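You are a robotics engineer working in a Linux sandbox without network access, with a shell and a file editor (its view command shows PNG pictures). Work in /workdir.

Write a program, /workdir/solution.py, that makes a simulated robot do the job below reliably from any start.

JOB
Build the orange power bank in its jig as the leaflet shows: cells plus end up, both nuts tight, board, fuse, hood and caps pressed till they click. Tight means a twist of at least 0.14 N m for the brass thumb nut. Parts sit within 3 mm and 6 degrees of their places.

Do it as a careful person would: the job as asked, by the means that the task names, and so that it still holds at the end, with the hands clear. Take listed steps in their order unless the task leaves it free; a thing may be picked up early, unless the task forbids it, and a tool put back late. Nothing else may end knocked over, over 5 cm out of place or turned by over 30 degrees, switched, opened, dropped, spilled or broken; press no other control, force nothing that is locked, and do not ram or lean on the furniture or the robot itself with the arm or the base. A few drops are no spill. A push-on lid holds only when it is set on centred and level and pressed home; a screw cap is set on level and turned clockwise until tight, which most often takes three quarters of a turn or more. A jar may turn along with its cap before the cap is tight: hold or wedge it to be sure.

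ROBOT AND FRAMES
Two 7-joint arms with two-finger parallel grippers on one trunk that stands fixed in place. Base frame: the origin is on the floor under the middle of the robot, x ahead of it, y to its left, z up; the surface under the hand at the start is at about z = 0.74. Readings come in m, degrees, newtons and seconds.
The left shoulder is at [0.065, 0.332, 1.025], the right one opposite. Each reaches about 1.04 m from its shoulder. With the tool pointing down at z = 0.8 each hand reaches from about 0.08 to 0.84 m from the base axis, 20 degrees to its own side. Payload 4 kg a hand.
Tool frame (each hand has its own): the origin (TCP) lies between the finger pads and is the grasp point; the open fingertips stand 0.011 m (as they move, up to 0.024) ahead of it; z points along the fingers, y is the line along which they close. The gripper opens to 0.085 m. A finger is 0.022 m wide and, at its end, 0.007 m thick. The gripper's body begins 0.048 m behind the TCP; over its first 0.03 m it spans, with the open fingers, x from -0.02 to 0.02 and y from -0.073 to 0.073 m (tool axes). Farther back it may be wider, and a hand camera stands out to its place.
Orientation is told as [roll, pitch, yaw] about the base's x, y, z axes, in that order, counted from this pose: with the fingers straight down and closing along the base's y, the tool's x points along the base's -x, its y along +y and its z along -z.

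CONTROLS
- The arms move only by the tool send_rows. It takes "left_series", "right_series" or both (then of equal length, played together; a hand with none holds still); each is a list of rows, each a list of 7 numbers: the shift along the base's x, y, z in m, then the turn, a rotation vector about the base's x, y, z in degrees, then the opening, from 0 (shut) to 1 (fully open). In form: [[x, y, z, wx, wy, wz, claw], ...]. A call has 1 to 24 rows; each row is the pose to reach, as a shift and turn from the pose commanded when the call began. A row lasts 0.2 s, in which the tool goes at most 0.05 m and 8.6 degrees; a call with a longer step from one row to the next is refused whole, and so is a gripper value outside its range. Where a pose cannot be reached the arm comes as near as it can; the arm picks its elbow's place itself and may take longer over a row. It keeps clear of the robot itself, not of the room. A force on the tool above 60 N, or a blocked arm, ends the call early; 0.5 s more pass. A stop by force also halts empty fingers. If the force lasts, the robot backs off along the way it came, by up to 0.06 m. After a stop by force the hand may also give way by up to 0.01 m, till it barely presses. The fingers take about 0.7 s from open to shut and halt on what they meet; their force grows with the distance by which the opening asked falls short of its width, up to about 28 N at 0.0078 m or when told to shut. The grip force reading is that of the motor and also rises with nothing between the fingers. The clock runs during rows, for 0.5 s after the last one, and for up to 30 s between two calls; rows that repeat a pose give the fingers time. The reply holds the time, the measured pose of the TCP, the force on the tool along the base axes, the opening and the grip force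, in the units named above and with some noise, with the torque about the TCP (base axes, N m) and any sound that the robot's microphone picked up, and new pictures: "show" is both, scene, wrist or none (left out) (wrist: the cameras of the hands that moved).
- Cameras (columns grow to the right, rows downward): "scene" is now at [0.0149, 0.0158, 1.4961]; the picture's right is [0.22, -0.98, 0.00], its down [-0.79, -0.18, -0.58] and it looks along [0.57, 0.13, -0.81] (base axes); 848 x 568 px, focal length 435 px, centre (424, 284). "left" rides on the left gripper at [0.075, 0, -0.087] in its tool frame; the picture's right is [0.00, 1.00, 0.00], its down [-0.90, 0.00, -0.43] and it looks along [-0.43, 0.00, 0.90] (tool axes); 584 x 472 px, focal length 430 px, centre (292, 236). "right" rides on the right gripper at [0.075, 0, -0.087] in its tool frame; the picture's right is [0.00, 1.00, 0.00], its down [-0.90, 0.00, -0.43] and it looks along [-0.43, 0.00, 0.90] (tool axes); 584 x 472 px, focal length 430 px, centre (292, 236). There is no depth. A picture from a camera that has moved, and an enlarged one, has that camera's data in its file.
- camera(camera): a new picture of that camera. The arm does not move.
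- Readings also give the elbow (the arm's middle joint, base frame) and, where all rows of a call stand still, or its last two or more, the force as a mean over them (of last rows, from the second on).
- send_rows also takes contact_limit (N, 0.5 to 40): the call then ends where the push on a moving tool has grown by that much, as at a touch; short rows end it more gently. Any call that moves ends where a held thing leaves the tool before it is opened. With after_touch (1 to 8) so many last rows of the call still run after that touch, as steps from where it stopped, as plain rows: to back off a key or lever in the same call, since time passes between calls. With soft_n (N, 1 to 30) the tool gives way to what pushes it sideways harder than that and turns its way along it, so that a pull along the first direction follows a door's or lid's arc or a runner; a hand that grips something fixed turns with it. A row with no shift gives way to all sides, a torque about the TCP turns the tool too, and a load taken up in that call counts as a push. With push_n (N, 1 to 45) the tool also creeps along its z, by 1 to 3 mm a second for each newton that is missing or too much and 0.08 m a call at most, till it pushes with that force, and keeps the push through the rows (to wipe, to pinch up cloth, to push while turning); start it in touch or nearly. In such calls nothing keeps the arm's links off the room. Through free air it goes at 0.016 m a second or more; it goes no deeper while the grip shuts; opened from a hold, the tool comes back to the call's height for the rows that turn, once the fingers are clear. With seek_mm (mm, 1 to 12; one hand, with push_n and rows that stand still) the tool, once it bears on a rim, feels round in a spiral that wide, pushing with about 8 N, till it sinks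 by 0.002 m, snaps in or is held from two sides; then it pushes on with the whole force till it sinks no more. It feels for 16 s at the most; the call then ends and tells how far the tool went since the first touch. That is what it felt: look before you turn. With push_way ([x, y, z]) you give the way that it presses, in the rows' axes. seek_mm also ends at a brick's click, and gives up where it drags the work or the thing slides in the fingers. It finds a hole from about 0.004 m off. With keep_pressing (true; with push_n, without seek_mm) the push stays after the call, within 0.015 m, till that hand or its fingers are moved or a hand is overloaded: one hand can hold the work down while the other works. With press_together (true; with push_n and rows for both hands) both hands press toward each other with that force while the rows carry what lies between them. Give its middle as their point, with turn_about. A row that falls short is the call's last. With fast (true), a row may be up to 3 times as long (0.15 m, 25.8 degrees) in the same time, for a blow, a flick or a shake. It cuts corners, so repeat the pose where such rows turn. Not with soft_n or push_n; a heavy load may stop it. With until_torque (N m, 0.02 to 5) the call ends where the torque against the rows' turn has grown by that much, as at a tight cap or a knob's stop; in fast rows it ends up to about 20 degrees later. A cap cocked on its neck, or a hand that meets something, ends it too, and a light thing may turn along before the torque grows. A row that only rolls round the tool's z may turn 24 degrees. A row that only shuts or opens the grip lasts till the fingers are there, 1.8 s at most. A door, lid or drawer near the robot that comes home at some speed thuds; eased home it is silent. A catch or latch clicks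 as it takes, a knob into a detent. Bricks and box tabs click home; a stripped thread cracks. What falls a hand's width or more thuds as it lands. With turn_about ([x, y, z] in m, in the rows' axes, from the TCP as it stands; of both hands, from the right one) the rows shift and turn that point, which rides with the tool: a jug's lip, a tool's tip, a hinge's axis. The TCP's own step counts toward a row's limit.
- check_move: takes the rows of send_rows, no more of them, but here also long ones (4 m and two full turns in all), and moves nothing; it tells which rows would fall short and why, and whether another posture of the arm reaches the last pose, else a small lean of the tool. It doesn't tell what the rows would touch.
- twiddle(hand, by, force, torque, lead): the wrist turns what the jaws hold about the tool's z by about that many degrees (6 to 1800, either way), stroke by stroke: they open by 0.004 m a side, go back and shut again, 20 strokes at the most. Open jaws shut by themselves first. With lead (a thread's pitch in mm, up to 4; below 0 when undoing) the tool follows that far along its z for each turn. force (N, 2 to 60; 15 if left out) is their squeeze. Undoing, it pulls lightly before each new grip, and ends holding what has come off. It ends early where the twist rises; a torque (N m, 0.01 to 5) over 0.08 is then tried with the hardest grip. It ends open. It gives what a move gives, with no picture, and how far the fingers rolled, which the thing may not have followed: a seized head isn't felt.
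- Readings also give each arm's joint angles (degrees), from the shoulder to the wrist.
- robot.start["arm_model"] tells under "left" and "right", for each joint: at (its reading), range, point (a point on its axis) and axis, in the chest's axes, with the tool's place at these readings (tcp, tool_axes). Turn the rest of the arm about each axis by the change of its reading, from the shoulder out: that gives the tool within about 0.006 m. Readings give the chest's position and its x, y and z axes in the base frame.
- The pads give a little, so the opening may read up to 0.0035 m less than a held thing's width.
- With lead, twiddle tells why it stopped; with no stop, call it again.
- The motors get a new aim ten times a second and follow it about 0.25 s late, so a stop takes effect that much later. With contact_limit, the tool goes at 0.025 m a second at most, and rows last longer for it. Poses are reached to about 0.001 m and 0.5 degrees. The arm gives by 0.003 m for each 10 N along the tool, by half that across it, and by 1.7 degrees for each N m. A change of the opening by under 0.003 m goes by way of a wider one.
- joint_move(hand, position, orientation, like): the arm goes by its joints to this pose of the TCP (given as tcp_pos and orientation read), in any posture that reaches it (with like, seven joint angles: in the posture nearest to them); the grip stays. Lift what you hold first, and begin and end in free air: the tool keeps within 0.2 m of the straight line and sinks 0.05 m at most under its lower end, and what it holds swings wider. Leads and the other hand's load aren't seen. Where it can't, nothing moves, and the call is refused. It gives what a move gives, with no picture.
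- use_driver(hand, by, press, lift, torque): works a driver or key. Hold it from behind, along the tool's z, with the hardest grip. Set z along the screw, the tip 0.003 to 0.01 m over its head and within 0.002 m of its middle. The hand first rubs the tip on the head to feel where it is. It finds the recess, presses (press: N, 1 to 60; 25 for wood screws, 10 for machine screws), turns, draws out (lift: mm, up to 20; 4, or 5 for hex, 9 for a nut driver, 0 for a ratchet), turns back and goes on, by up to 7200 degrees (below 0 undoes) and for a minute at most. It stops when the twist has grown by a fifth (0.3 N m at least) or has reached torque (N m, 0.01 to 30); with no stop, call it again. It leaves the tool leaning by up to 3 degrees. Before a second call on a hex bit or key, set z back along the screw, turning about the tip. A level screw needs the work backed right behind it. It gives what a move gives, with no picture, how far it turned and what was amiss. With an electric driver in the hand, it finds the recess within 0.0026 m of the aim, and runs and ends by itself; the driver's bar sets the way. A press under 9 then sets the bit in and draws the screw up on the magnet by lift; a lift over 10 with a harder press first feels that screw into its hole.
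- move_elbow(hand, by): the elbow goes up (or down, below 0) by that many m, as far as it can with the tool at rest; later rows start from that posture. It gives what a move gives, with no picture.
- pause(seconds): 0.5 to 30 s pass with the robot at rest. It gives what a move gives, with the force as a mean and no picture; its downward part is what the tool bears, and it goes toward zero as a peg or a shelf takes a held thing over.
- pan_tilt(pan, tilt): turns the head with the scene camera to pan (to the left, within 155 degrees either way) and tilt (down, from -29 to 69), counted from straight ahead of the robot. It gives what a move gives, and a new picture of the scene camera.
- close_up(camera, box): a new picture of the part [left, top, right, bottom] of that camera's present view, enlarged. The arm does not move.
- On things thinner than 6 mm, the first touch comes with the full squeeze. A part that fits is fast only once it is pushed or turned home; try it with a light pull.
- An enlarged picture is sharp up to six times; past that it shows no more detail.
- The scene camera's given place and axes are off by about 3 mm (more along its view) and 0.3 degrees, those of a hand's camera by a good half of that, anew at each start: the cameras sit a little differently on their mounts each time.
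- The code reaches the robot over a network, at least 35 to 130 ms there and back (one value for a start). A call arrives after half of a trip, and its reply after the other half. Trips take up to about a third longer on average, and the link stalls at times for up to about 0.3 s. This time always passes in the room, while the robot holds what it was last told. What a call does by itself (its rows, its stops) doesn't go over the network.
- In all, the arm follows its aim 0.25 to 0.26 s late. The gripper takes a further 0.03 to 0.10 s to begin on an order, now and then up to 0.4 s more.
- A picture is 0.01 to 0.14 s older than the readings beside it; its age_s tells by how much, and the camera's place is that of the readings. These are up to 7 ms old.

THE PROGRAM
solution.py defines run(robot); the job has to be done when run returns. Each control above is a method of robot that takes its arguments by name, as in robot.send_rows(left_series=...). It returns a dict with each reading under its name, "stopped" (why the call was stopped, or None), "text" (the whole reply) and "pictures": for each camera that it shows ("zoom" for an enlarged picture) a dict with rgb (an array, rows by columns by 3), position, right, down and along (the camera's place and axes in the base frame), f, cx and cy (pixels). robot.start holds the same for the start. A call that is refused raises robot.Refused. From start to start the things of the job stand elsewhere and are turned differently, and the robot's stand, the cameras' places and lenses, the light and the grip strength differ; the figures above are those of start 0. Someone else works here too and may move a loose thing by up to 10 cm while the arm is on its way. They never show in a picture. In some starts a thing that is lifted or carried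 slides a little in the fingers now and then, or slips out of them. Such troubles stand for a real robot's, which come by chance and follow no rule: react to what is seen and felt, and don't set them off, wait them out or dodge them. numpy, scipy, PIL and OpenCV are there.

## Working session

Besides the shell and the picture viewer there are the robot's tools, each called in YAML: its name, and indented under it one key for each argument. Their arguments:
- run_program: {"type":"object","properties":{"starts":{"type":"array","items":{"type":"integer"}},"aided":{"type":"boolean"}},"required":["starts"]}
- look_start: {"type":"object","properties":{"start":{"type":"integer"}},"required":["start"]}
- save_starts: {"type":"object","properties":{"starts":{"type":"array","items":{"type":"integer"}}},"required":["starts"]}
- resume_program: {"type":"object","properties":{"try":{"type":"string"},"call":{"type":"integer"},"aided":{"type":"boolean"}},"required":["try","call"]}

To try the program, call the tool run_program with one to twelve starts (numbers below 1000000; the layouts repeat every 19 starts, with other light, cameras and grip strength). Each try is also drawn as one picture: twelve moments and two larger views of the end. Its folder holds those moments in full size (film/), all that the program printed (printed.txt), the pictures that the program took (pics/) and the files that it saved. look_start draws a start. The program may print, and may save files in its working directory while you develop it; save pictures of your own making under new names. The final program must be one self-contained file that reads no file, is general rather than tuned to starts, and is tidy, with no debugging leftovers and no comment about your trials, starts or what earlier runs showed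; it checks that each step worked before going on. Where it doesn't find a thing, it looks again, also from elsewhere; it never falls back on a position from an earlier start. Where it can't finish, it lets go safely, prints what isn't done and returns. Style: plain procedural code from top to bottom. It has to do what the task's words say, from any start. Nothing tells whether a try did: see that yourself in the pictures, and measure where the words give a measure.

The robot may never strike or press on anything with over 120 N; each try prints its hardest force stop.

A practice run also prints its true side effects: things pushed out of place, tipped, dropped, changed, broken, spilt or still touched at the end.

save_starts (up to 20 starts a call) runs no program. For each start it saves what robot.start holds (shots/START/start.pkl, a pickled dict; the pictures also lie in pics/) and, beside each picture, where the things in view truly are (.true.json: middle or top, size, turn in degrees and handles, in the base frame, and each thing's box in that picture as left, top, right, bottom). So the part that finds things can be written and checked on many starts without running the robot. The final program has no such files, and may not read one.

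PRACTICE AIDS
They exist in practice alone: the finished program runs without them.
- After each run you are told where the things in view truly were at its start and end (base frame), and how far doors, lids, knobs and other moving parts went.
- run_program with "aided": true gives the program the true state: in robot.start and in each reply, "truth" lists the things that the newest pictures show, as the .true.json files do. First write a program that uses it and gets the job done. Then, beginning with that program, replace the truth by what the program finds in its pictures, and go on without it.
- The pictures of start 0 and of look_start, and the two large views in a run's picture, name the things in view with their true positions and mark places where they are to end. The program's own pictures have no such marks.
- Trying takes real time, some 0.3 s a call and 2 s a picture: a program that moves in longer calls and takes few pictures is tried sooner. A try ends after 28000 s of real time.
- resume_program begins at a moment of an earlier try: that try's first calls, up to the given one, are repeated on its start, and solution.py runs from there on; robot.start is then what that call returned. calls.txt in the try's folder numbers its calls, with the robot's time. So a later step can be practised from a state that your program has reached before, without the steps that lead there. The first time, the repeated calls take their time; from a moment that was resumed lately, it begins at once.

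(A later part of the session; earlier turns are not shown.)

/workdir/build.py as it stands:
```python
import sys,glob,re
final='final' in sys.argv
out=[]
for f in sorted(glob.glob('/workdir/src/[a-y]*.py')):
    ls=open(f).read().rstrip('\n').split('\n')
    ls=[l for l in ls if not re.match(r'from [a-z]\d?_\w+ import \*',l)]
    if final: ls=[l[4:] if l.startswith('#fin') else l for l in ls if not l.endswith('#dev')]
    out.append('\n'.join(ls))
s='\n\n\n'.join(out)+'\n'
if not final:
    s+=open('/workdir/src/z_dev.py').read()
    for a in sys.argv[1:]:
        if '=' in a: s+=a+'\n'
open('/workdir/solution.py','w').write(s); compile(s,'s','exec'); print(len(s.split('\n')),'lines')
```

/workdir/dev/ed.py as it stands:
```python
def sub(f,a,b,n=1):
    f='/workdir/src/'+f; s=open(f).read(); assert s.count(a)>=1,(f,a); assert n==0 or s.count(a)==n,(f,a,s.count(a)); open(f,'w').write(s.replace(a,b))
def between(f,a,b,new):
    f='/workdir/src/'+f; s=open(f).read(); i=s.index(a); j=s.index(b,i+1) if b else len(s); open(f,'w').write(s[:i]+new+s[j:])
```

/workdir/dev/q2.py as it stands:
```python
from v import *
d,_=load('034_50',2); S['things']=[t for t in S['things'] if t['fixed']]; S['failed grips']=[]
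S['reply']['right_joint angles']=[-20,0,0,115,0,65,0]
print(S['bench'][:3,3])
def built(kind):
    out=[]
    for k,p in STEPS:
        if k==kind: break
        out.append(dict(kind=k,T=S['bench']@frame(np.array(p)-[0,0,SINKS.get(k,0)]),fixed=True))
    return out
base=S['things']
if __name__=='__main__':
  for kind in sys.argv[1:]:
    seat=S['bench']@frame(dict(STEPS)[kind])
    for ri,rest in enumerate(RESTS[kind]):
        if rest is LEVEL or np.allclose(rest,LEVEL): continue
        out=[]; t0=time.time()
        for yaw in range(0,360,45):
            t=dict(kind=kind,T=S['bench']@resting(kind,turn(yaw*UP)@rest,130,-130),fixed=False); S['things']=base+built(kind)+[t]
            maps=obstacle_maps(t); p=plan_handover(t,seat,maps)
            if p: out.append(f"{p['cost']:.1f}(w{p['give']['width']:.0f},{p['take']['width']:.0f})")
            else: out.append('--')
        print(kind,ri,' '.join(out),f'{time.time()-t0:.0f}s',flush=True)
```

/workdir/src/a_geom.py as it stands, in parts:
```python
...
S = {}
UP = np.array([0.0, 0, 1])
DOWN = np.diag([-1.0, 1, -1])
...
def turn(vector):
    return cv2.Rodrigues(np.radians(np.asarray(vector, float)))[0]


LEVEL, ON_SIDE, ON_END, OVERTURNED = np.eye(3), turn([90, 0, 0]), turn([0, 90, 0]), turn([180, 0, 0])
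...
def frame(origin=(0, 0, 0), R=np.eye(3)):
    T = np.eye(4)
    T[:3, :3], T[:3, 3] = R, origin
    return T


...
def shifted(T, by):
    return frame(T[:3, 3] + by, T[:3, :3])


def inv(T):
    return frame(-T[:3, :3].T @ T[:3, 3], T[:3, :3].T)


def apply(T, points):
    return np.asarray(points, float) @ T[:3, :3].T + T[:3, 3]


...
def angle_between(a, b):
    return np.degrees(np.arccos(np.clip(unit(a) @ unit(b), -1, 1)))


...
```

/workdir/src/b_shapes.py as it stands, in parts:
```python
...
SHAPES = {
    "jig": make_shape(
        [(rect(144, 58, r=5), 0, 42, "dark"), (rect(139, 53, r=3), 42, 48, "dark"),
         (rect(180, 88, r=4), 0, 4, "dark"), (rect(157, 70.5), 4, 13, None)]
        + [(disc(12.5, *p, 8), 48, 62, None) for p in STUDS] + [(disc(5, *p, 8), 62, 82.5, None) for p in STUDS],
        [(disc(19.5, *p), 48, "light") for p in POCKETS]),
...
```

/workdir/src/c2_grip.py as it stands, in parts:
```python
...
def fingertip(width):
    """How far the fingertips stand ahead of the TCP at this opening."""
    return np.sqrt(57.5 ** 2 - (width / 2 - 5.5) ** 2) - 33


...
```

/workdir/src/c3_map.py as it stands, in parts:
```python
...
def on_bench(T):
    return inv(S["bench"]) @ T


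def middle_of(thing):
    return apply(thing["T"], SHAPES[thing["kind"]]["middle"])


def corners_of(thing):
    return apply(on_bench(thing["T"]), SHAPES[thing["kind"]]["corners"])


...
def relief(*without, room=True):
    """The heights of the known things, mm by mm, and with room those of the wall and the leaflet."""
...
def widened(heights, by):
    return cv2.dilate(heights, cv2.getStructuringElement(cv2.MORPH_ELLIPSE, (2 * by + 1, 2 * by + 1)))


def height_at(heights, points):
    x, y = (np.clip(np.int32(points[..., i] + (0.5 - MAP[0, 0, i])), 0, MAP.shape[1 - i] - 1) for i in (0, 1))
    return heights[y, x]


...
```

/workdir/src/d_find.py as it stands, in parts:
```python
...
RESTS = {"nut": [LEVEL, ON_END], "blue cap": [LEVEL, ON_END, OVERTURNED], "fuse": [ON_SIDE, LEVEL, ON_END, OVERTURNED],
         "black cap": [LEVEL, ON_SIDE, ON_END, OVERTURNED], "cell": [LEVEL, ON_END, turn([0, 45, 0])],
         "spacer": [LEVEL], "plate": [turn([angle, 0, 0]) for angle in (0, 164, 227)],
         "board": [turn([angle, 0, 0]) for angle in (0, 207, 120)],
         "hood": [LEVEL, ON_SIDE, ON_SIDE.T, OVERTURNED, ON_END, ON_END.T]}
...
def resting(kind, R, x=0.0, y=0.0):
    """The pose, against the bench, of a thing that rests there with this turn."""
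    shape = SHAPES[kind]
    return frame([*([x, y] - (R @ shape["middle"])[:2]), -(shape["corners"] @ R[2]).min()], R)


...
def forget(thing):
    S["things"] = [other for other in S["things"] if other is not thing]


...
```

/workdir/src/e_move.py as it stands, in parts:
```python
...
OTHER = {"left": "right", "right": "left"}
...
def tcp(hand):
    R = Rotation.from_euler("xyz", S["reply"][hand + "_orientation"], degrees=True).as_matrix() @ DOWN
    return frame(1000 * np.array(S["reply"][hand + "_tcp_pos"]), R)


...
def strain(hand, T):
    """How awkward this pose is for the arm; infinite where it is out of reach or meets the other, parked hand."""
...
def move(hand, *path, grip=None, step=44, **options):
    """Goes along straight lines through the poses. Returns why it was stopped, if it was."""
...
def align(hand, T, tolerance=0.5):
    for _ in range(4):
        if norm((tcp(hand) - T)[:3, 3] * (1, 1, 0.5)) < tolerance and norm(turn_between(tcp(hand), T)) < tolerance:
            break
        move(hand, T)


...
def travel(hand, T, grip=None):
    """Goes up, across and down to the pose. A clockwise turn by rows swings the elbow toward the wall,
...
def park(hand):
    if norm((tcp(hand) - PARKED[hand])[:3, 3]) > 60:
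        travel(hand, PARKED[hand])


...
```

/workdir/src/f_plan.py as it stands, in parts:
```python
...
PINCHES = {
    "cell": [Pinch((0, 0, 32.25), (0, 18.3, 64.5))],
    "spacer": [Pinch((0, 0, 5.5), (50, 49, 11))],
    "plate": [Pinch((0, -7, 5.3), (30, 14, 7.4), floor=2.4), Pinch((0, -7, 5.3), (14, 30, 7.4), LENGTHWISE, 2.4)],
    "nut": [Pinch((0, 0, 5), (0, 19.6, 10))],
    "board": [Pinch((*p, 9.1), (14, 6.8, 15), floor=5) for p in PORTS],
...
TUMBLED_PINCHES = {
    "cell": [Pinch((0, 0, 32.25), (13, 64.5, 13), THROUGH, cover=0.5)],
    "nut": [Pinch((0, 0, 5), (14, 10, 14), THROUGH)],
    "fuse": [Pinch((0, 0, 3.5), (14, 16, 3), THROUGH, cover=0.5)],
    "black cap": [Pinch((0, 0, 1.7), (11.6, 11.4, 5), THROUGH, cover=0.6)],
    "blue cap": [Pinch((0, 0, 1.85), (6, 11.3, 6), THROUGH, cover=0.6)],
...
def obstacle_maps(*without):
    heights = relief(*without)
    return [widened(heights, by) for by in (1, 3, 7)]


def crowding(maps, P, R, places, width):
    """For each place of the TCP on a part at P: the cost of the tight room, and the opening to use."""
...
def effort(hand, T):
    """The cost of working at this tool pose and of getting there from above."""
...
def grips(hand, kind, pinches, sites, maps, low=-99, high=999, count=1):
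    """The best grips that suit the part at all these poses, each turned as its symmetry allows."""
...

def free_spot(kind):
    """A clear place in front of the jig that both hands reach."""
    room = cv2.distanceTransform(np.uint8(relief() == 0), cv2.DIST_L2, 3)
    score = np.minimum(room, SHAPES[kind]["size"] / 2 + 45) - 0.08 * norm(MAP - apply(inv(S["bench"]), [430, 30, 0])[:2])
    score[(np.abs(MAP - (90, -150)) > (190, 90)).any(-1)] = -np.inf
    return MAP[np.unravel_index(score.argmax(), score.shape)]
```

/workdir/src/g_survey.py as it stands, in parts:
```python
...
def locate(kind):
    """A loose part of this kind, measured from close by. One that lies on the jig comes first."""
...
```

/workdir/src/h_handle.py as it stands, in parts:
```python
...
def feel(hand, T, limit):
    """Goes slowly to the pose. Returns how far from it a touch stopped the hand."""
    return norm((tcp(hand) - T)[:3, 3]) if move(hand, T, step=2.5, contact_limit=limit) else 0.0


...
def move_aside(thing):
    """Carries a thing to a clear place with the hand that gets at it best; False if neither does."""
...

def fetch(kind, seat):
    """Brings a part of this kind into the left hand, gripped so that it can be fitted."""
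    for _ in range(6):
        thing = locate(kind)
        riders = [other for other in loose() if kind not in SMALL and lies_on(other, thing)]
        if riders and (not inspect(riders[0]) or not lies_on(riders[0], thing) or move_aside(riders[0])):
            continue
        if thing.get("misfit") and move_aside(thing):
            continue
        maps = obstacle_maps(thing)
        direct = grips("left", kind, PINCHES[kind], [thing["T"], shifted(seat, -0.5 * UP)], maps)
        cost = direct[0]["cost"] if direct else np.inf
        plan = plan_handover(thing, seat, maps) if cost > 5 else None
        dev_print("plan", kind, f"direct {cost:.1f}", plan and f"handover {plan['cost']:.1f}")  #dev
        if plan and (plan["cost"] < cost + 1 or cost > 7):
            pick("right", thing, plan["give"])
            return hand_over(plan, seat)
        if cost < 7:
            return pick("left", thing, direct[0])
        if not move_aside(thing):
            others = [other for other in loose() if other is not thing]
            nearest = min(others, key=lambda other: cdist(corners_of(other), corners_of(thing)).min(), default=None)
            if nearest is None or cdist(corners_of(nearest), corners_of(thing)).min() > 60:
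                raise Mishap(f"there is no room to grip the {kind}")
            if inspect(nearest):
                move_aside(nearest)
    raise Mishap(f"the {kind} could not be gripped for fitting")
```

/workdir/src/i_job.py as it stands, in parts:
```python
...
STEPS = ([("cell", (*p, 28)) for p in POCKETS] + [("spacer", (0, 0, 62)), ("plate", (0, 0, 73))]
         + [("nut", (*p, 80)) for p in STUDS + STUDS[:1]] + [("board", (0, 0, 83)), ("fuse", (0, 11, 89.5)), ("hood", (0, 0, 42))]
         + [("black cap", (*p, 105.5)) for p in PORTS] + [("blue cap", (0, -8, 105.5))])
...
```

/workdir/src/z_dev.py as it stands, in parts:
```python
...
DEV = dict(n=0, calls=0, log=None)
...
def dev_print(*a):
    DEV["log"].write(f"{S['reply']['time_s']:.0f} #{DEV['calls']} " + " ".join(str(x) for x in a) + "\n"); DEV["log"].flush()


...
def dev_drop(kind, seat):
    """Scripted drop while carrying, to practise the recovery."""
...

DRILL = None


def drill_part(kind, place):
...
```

```bash
cd /workdir/dev; cat > /tmp/e2.py <<'E'
from ed import *
sub('f_plan.py','''def free_spot(kind):''','''def plan_drag(thing):
    """The hand, its pose with the shut fingertips on a thing's top, and the way that draws the thing into the clear."""
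    maps, outline = obstacle_maps(thing), apply(on_bench(thing["T"]), SHAPES[thing["kind"]]["point"])
    room = cv2.distanceTransform(np.uint8(maps[0] < outline[:, 2].min() + 2), cv2.DIST_L2, 3)
    top, options = apply(inv(S["bench"]), middle_of(thing)), []
    top[2] = height_at(widened(relief(*(other for other in S["things"] if other is not thing), room=False), 4), top)
    for azimuth, length in product(range(0, 360, 15), (35, 70)):
        way = turn(azimuth * UP)[:, 0]
        rooms = height_at(room, outline + np.linspace(8, length, 8)[:, None, None] * way)
        hindrance = 10 * (rooms == 0).mean(1).sum() - min(rooms[-1].min(), 40) / 8 + length / 70
        for lean, roll, offset in product((0, 20, 35), (0, 90, 180, 270), (0, 4, 8)) if hindrance < 3 else ():
            R = turn(azimuth * UP) @ turn([0, lean, 0]) @ turn(roll * UP) @ DOWN
            T, shift = S["bench"] @ frame(top + offset * way - fingertip(0) * R[:, 2], R), S["bench"][:3, :3] @ way * length
            cost = hindrance + offset / 4 + crowding(maps, shifted(T, 3 * UP), LEVEL, np.zeros((1, 3)), 0)[0][0]
            options += [(cost + effort(hand, T) + strain(hand, shifted(T, shift)), hand, T, shift) for hand in OTHER if cost < np.inf]
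    return min((option for option in options if option[0] < np.inf), key=lambda option: option[0], default=[None])[1:]


def free_spot(kind):''')
sub('h_handle.py','''def fetch(kind, seat):''','''def drag_clear(thing):
    """Draws a thing out of a tight place by pressing on its top; False if there is no way."""
    plan = plan_drag(thing)
    if plan:
        hand, T, shift = plan
        dev_print("drag", hand, thing["kind"], shift @ S["bench"][:3, :3], f"lean {angle_between(T[:3, 2], -UP):.0f}")  #dev
        S["failed grips"].append(T)
        park(OTHER[hand])
        travel(hand, shifted(T, 25 * UP), 0)
        align(hand, shifted(T, 15 * UP))
        feel(hand, shifted(T, -UP * np.clip(corners_of(thing)[:, 2].max() - 6, 2, 20)), 3)
        pressing = shifted(tcp(hand), -2 * UP)
        dev_print("  touch", (tcp(hand) - T)[:3, 3], S["reply"][hand + "_force"])  #dev
        move(hand, pressing, shifted(pressing, shift), step=5, contact_limit=20)
        dev_print("  dragged", (tcp(hand) - shifted(T, shift))[:3, 3], S["reply"][hand + "_force"])  #dev
        move(hand, shifted(tcp(hand), 40 * UP))
        forget(thing)
        S["places to check"].append(middle_of(thing) + 0.7 * shift)
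    return bool(plan)


def fetch(kind, seat):''')
sub('h_handle.py','''        if not move_aside(thing):
            others''','''        if not (move_aside(thing) or drag_clear(thing)):
            others''')
sub('z_dev.py','''    fetch(kind, seat)
    dev_drop(kind, seat)
    show''','''    if DRAG:
        if kind == "cell" and not DEV.get("laid"):
            DEV["laid"] = 1; fetch(kind, seat); dev_drop(kind, seat)
        t = locate(kind); X = middle_of(t); drag_clear(t); t = locate(kind)
        dev_print("!! moved", kind, (middle_of(t) - X) @ S["bench"][:3, :3]); return
    fetch(kind, seat)
    dev_drop(kind, seat)
    show''')
sub('z_dev.py','DRILL = None\n','DRILL = None\nDRAG = False\n')
E
PYTHONPATH=. python /tmp/e2.py; cat > q5.py <<'E'
from q2 import *
for kind,ri,x,y,yaw in (("black cap",1,0,-42,0),("black cap",1,-30,-51,0),("cell",1,0,-53,0),("cell",1,100,0,90),("spacer",0,0,-70,0),("spacer",0,0,178,0),("hood",3,0,-74,0),("fuse",0,0,-48,0),("nut",0,10,-54,0),("blue cap",0,10,-52,0),("black cap",1,-325,0,90)):
    rest=RESTS[kind][ri]; seat=S['bench']@frame(dict(STEPS)[kind])
    t=dict(kind=kind,T=S['bench']@resting(kind,turn(yaw*UP)@rest,x,y),fixed=False); S['things']=base+built(kind)+[t]
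    if kind=="black cap" and y==-42: t['T']=shifted(t['T'],4*UP)
    t0=time.time(); p=plan_drag(t); dt=time.time()-t0; maps=obstacle_maps(t)
    g=[round(float(g['cost']),1) for h in OTHER for g in grips(h,kind,PINCHES[kind]+TUMBLED_PINCHES.get(kind,[]),[t['T']],maps)]
    print(kind,ri,x,y,g,p and (p[0],f"lean {angle_between(p[1][:3,2],-UP):.0f}",(p[2]@S['bench'][:3,:3]).round(),on_bench(p[1])[:3,3].round()),f'{dt:.1f}s')
E
python q5.py
```

```text
[539.69 155.01 739.76]
black cap 1 0 -42 [2.5, 2.0] ('left', 'lean 35', array([ 35., -61.,   0.]), array([  9., -58.,  36.])) 1.5s
black cap 1 -30 -51 [] ('left', 'lean 35', array([ 49., -49.,   0.]), array([-20., -61.,  32.])) 1.4s
cell 1 0 -53 [0.7, 0.5] ('left', 'lean 0', array([ 49., -49.,   0.]), array([  0., -53.,  43.])) 4.0s
cell 1 100 0 [1.4, 0.6] ('left', 'lean 0', array([ 49., -49.,   0.]), array([100.,   0.,  43.])) 1.4s
spacer 0 0 -70 [] ('left', 'lean 0', array([ 49., -49.,   0.]), array([  0., -70.,  35.])) 4.1s
spacer 0 0 178 [] ('left', 'lean 20', array([ 35., -61.,   0.]), array([  4., 171.,  34.])) 4.3s
hood 3 0 -74 [1.0, 0.9] ('left', 'lean 0', array([-49., -49.,   0.]), array([ -0., -74.,  87.])) 5.9s
fuse 0 0 -48 [2.9, 2.6] ('right', 'lean 0', array([ -0., -70.,   0.]), array([  0., -56.,  30.])) 1.5s
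nut 0 10 -54 [0.7, 0.4] ('right', 'lean 0', array([ -0., -70.,   0.]), array([ 10., -54.,  34.])) 2.5s
blue cap 0 10 -52 [2.2, 2.4] ('right', 'lean 20', array([ 18., -68.,   0.]), array([ 12., -60.,  34.])) 1.9s
black cap 1 -325 0 [3.7] ('left', 'lean 35', array([35.,  0.,  0.]), array([-311.,    0.,   32.])) 1.2s
```

```bash
cd /workdir; python build.py 'DRAG=True' 'DRILL=["spacer","black cap","fuse","cell","board","blue cap"]' 'DROPS={"cell":1}' MAX_TIME=1100
```

```text
1822 lines
```

run_program:
  starts: [21,22]
  aided: true

```text
start 21: the program ran to its end; ended at 723 s after 384 calls; force stops 0; side effects: none; picture: runs/039_start21/film.png
truly, at the start (base frame, m): teal cell middle [0.736, 0.44, 0.775], turned -130.0 degrees; teal cell middle [0.736, 0.4, 0.775], turned -93.0 degrees; teal cell middle [0.736, 0.36, 0.775], turned -56.0 degrees; teal cell middle [0.736, 0.32, 0.775], turned -19.0 degrees; teal cell middle [0.694, 0.44, 0.775], turned 18.0 degrees; teal cell middle [0.694, 0.4, 0.775], turned 55.0 degrees; teal cell middle [0.694, 0.36, 0.775], turned 92.0 degrees; teal cell middle [0.694, 0.32, 0.775], turned 129.0 degrees; white cell spacer middle [0.516, -0.027, 0.746], turned -86.0 degrees; red contact plate middle [0.46, 0.144, 0.748], turned 66.0 degrees; brass thumb nut middle [0.728, 0.211, 0.745], turned -127.0 degrees; brass thumb nut middle [0.653, 0.266, 0.745], turned -68.0 degrees; blue control board middle [0.493, 0.317, 0.748], turned -97.0 degrees; yellow fuse middle [0.507, -0.137, 0.743], turned 49.0 degrees; orange hood middle [0.725, 0.05, 0.771], turned 94.0 degrees; blue button cap middle [0.689, 0.161, 0.746], turned 140.0 degrees
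truly, at the end (base frame, m): teal cell middle [0.717, 0.289, 0.749], turned -85.0 degrees; teal cell middle [0.736, 0.4, 0.775], turned -93.0 degrees; teal cell middle [0.736, 0.36, 0.775], turned -56.0 degrees; teal cell middle [0.736, 0.32, 0.775], turned -19.0 degrees; teal cell middle [0.694, 0.44, 0.775], turned 18.0 degrees; teal cell middle [0.694, 0.4, 0.775], turned 55.0 degrees; teal cell middle [0.694, 0.36, 0.775], turned 92.0 degrees; teal cell middle [0.694, 0.32, 0.775], turned 129.0 degrees; white cell spacer middle [0.449, -0.044, 0.746], turned -85.0 degrees; red contact plate middle [0.46, 0.144, 0.748], turned 66.0 degrees; brass thumb nut middle [0.73, 0.21, 0.745], turned -136.0 degrees; brass thumb nut middle [0.653, 0.266, 0.745], turned -68.0 degrees; blue control board middle [0.482, 0.344, 0.748], turned -96.0 degrees; yellow fuse middle [0.478, -0.186, 0.743], turned 49.0 degrees; orange hood middle [0.725, 0.05, 0.771], turned 94.0 degrees; blue button cap middle [0.68, 0.193, 0.746], turned 140.0 degrees
[459s] Trouble: SCRIPTED drop of the cell.
[723s] The power bank is built.

start 22: the program ran to its end; ended at 727 s after 375 calls; force stops 0; side effects: none; picture: runs/039_start22/film.png
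truly, at the start (base frame, m): teal cell middle [0.686, 0.39, 0.775], turned -130.0 degrees; teal cell middle [0.686, 0.35, 0.775], turned -93.0 degrees; teal cell middle [0.686, 0.31, 0.775], turned -56.0 degrees; teal cell middle [0.686, 0.27, 0.775], turned -19.0 degrees; teal cell middle [0.644, 0.39, 0.775], turned 18.0 degrees; teal cell middle [0.644, 0.35, 0.775], turned 55.0 degrees; teal cell middle [0.644, 0.31, 0.775], turned 92.0 degrees; teal cell middle [0.644, 0.27, 0.775], turned 129.0 degrees; white cell spacer middle [0.427, -0.062, 0.746], turned -92.0 degrees; red contact plate middle [0.358, 0.198, 0.748], turned 41.0 degrees; brass thumb nut middle [0.654, 0.166, 0.745], turned 124.0 degrees; brass thumb nut middle [0.502, -0.06, 0.745], turned 178.0 degrees; blue control board middle [0.578, 0.344, 0.757], turned -95.0 degrees; yellow fuse middle [0.667, -0.103, 0.743], turned 174.0 degrees; orange hood middle [0.671, -0.027, 0.771], turned 165.0 degrees; blue button cap middle [0.623, 0.071, 0.746], turned 136.0 degrees
truly, at the end (base frame, m): teal cell middle [0.63, 0.231, 0.749], turned -104.0 degrees; teal cell middle [0.686, 0.35, 0.775], turned -93.0 degrees; teal cell middle [0.686, 0.31, 0.775], turned -56.0 degrees; teal cell middle [0.686, 0.27, 0.775], turned -19.0 degrees; teal cell middle [0.644, 0.39, 0.775], turned 18.0 degrees; teal cell middle [0.644, 0.35, 0.775], turned 55.0 degrees; teal cell middle [0.644, 0.31, 0.775], turned 92.0 degrees; teal cell middle [0.644, 0.27, 0.775], turned 129.0 degrees; white cell spacer middle [0.428, 0.004, 0.746], turned -92.0 degrees; red contact plate middle [0.358, 0.198, 0.748], turned 41.0 degrees; brass thumb nut middle [0.654, 0.166, 0.745], turned 124.0 degrees; brass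 thumb nut middle [0.502, -0.06, 0.745], turned 178.0 degrees; blue control board middle [0.57, 0.361, 0.757], turned -97.0 degrees; yellow fuse middle [0.642, -0.127, 0.743], turned 174.0 degrees; orange hood middle [0.671, -0.027, 0.771], turned 165.0 degrees; blue button cap middle [0.645, 0.092, 0.746], turned 136.0 degrees
[460s] Trouble: SCRIPTED drop of the cell.
[727s] The power bank is built.
```

```bash
cd /workdir; grep -ah "drag\|touch\|!!\|  >" runs/039*/log.txt | cut -c1-170
```

```text
196 #95 drag left spacer [ 18.1 -67.6  -0. ] lean 0
213 #103   touch [ 1.4 -0.9 -0.4] [-0.3, 0.6, 1.2]
217 #104   dragged [ 1.2  0.6 -0.2] [1.1, 0.2, 4.1]
252 #125 !! moved spacer [ 17.4 -67.1   0. ]
278 #140 drag left black cap [ 49.5 -49.5  -0. ] lean 0
294 #148   touch [ 0.5 -1.   2. ] [0.2, -0.5, 0.6]
298 #149   dragged [ 1.  -1.8 -0.1] [0.5, 0.1, 0.2]
346 #176 !! moved black cap [ 4.7 -1.1 -0. ]
362 #186 drag left fuse [ 60.6 -35.   -0. ] lean 0
382 #194   touch [ 0.9  0.6 -0.4] [-0.1, 0.2, 0.3]
386 #195   dragged [ 0.8  1.3 -0.1] [1.1, 1.1, 3.4]
417 #217 !! moved fuse [ 49.1 -29.    0. ]
459 #241   > heard: thud
459 #241 !! Trouble: SCRIPTED drop of the cell.
509 #265 drag left cell [35. -0. -0.] lean 20
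521 #271   touch [-0.4  1.9  0.8] [0.1, -0.5, 0.5]
524 #272   dragged [ 0.4  2.1 -0.7] [-0.5, -0.2, 1.3]
584 #303 !! moved cell [ 3.4  0.2 -0. ]
599 #313 drag left board [-33.8  -9.1   0. ] lean 0
616 #320   touch [0.9 0.1 9. ] [0.3, -0.3, 0.2]
618 #321   dragged [ 0.3 -2.   9.1] [1.6, -0.4, 2.8]
654 #341 !! moved board [-27.1 -10.7   0. ]
668 #351 drag left blue cap [-33.8  -9.1   0. ] lean 0
685 #359   touch [ 0.6 -0.1 -0. ] [0.0, 0.8, 1.3]
687 #360   dragged [ 0.5 -1.4 -0.3] [0.2, -2.0, 4.9]
718 #382 !! moved blue cap [-32.8 -10.1   0. ]
723 #384 !! The power bank is built.
173 #89 drag right spacer [-70.   0.  -0.] lean 0
196 #97   touch [-0.7  0.4 -0.6] [0.0, -0.5, 0.6]
200 #98   dragged [ 0.8  0.3 -0.7] [0.1, -1.1, 4.6]
242 #121 !! moved spacer [-65.9   0.5  -0.4]
269 #136 drag left black cap [ 0. 70.  0.] lean 0
284 #143   touch [-1.3 -0.2 -0. ] [0.5, -1.1, 1.1]
287 #144   dragged [-1.2 -0.1 -2.8] [-1.4, -0.2, 0.0]
333 #169 !! moved black cap [ 341.1 -189.3    0.1]
350 #179 drag right fuse [ 24.7 -24.7   0. ] lean 0
374 #188   touch [ 0.2  0.6 -0.2] [1.0, -0.6, 0.7]
377 #189   dragged [-0.3  0.  -0.5] [0.7, 0.6, 2.6]
420 #212 !! moved fuse [ 24.1 -24.4  -0. ]
460 #237   > heard: thud
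460 #237 !! Trouble: SCRIPTED drop of the cell.
516 #265 drag left cell [ -0. -35.  -0.] lean 0
527 #271   touch [-0.4 -0.1 -0.5] [-1.3, -0.4, 0.3]
529 #272   dragged [ 0.5 -0.9 -0.5] [1.0, 0.1, 3.9]
576 #296 !! moved cell [  0.3 -30.9   0.3]
595 #307 drag left board [-30.3 -17.5  -0. ] lean 0
610 #314   touch [-0.9 -0.5 10.8] [-0.2, 0.6, 0.4]
612 #315   dragged [-0.4  1.3  9.2] [0.5, 1.4, 1.7]
654 #336 !! moved board [-16.5  -8.6   0.5]
669 #345 drag left blue cap [-24.7  24.7  -0. ] lean 0
684 #353   touch [-0.5 -0.3 -0. ] [0.9, -0.7, -0.6]
686 #354   dragged [-0.7 -1.4 -0.2] [-0.7, 0.1, 4.4]
722 #374 !! moved blue cap [-21.5  22.6  -0. ]
727 #375 !! The power bank is built.
```

```bash
cd /workdir; sed -i 's/pressing = shifted(tcp(hand), -2 \* UP)/pressing = shifted(tcp(hand), -3 * UP)/' src/h_handle.py; python build.py MAX_TIME=3300 MAX_TROUBLES=12
```

```text
1820 lines
```

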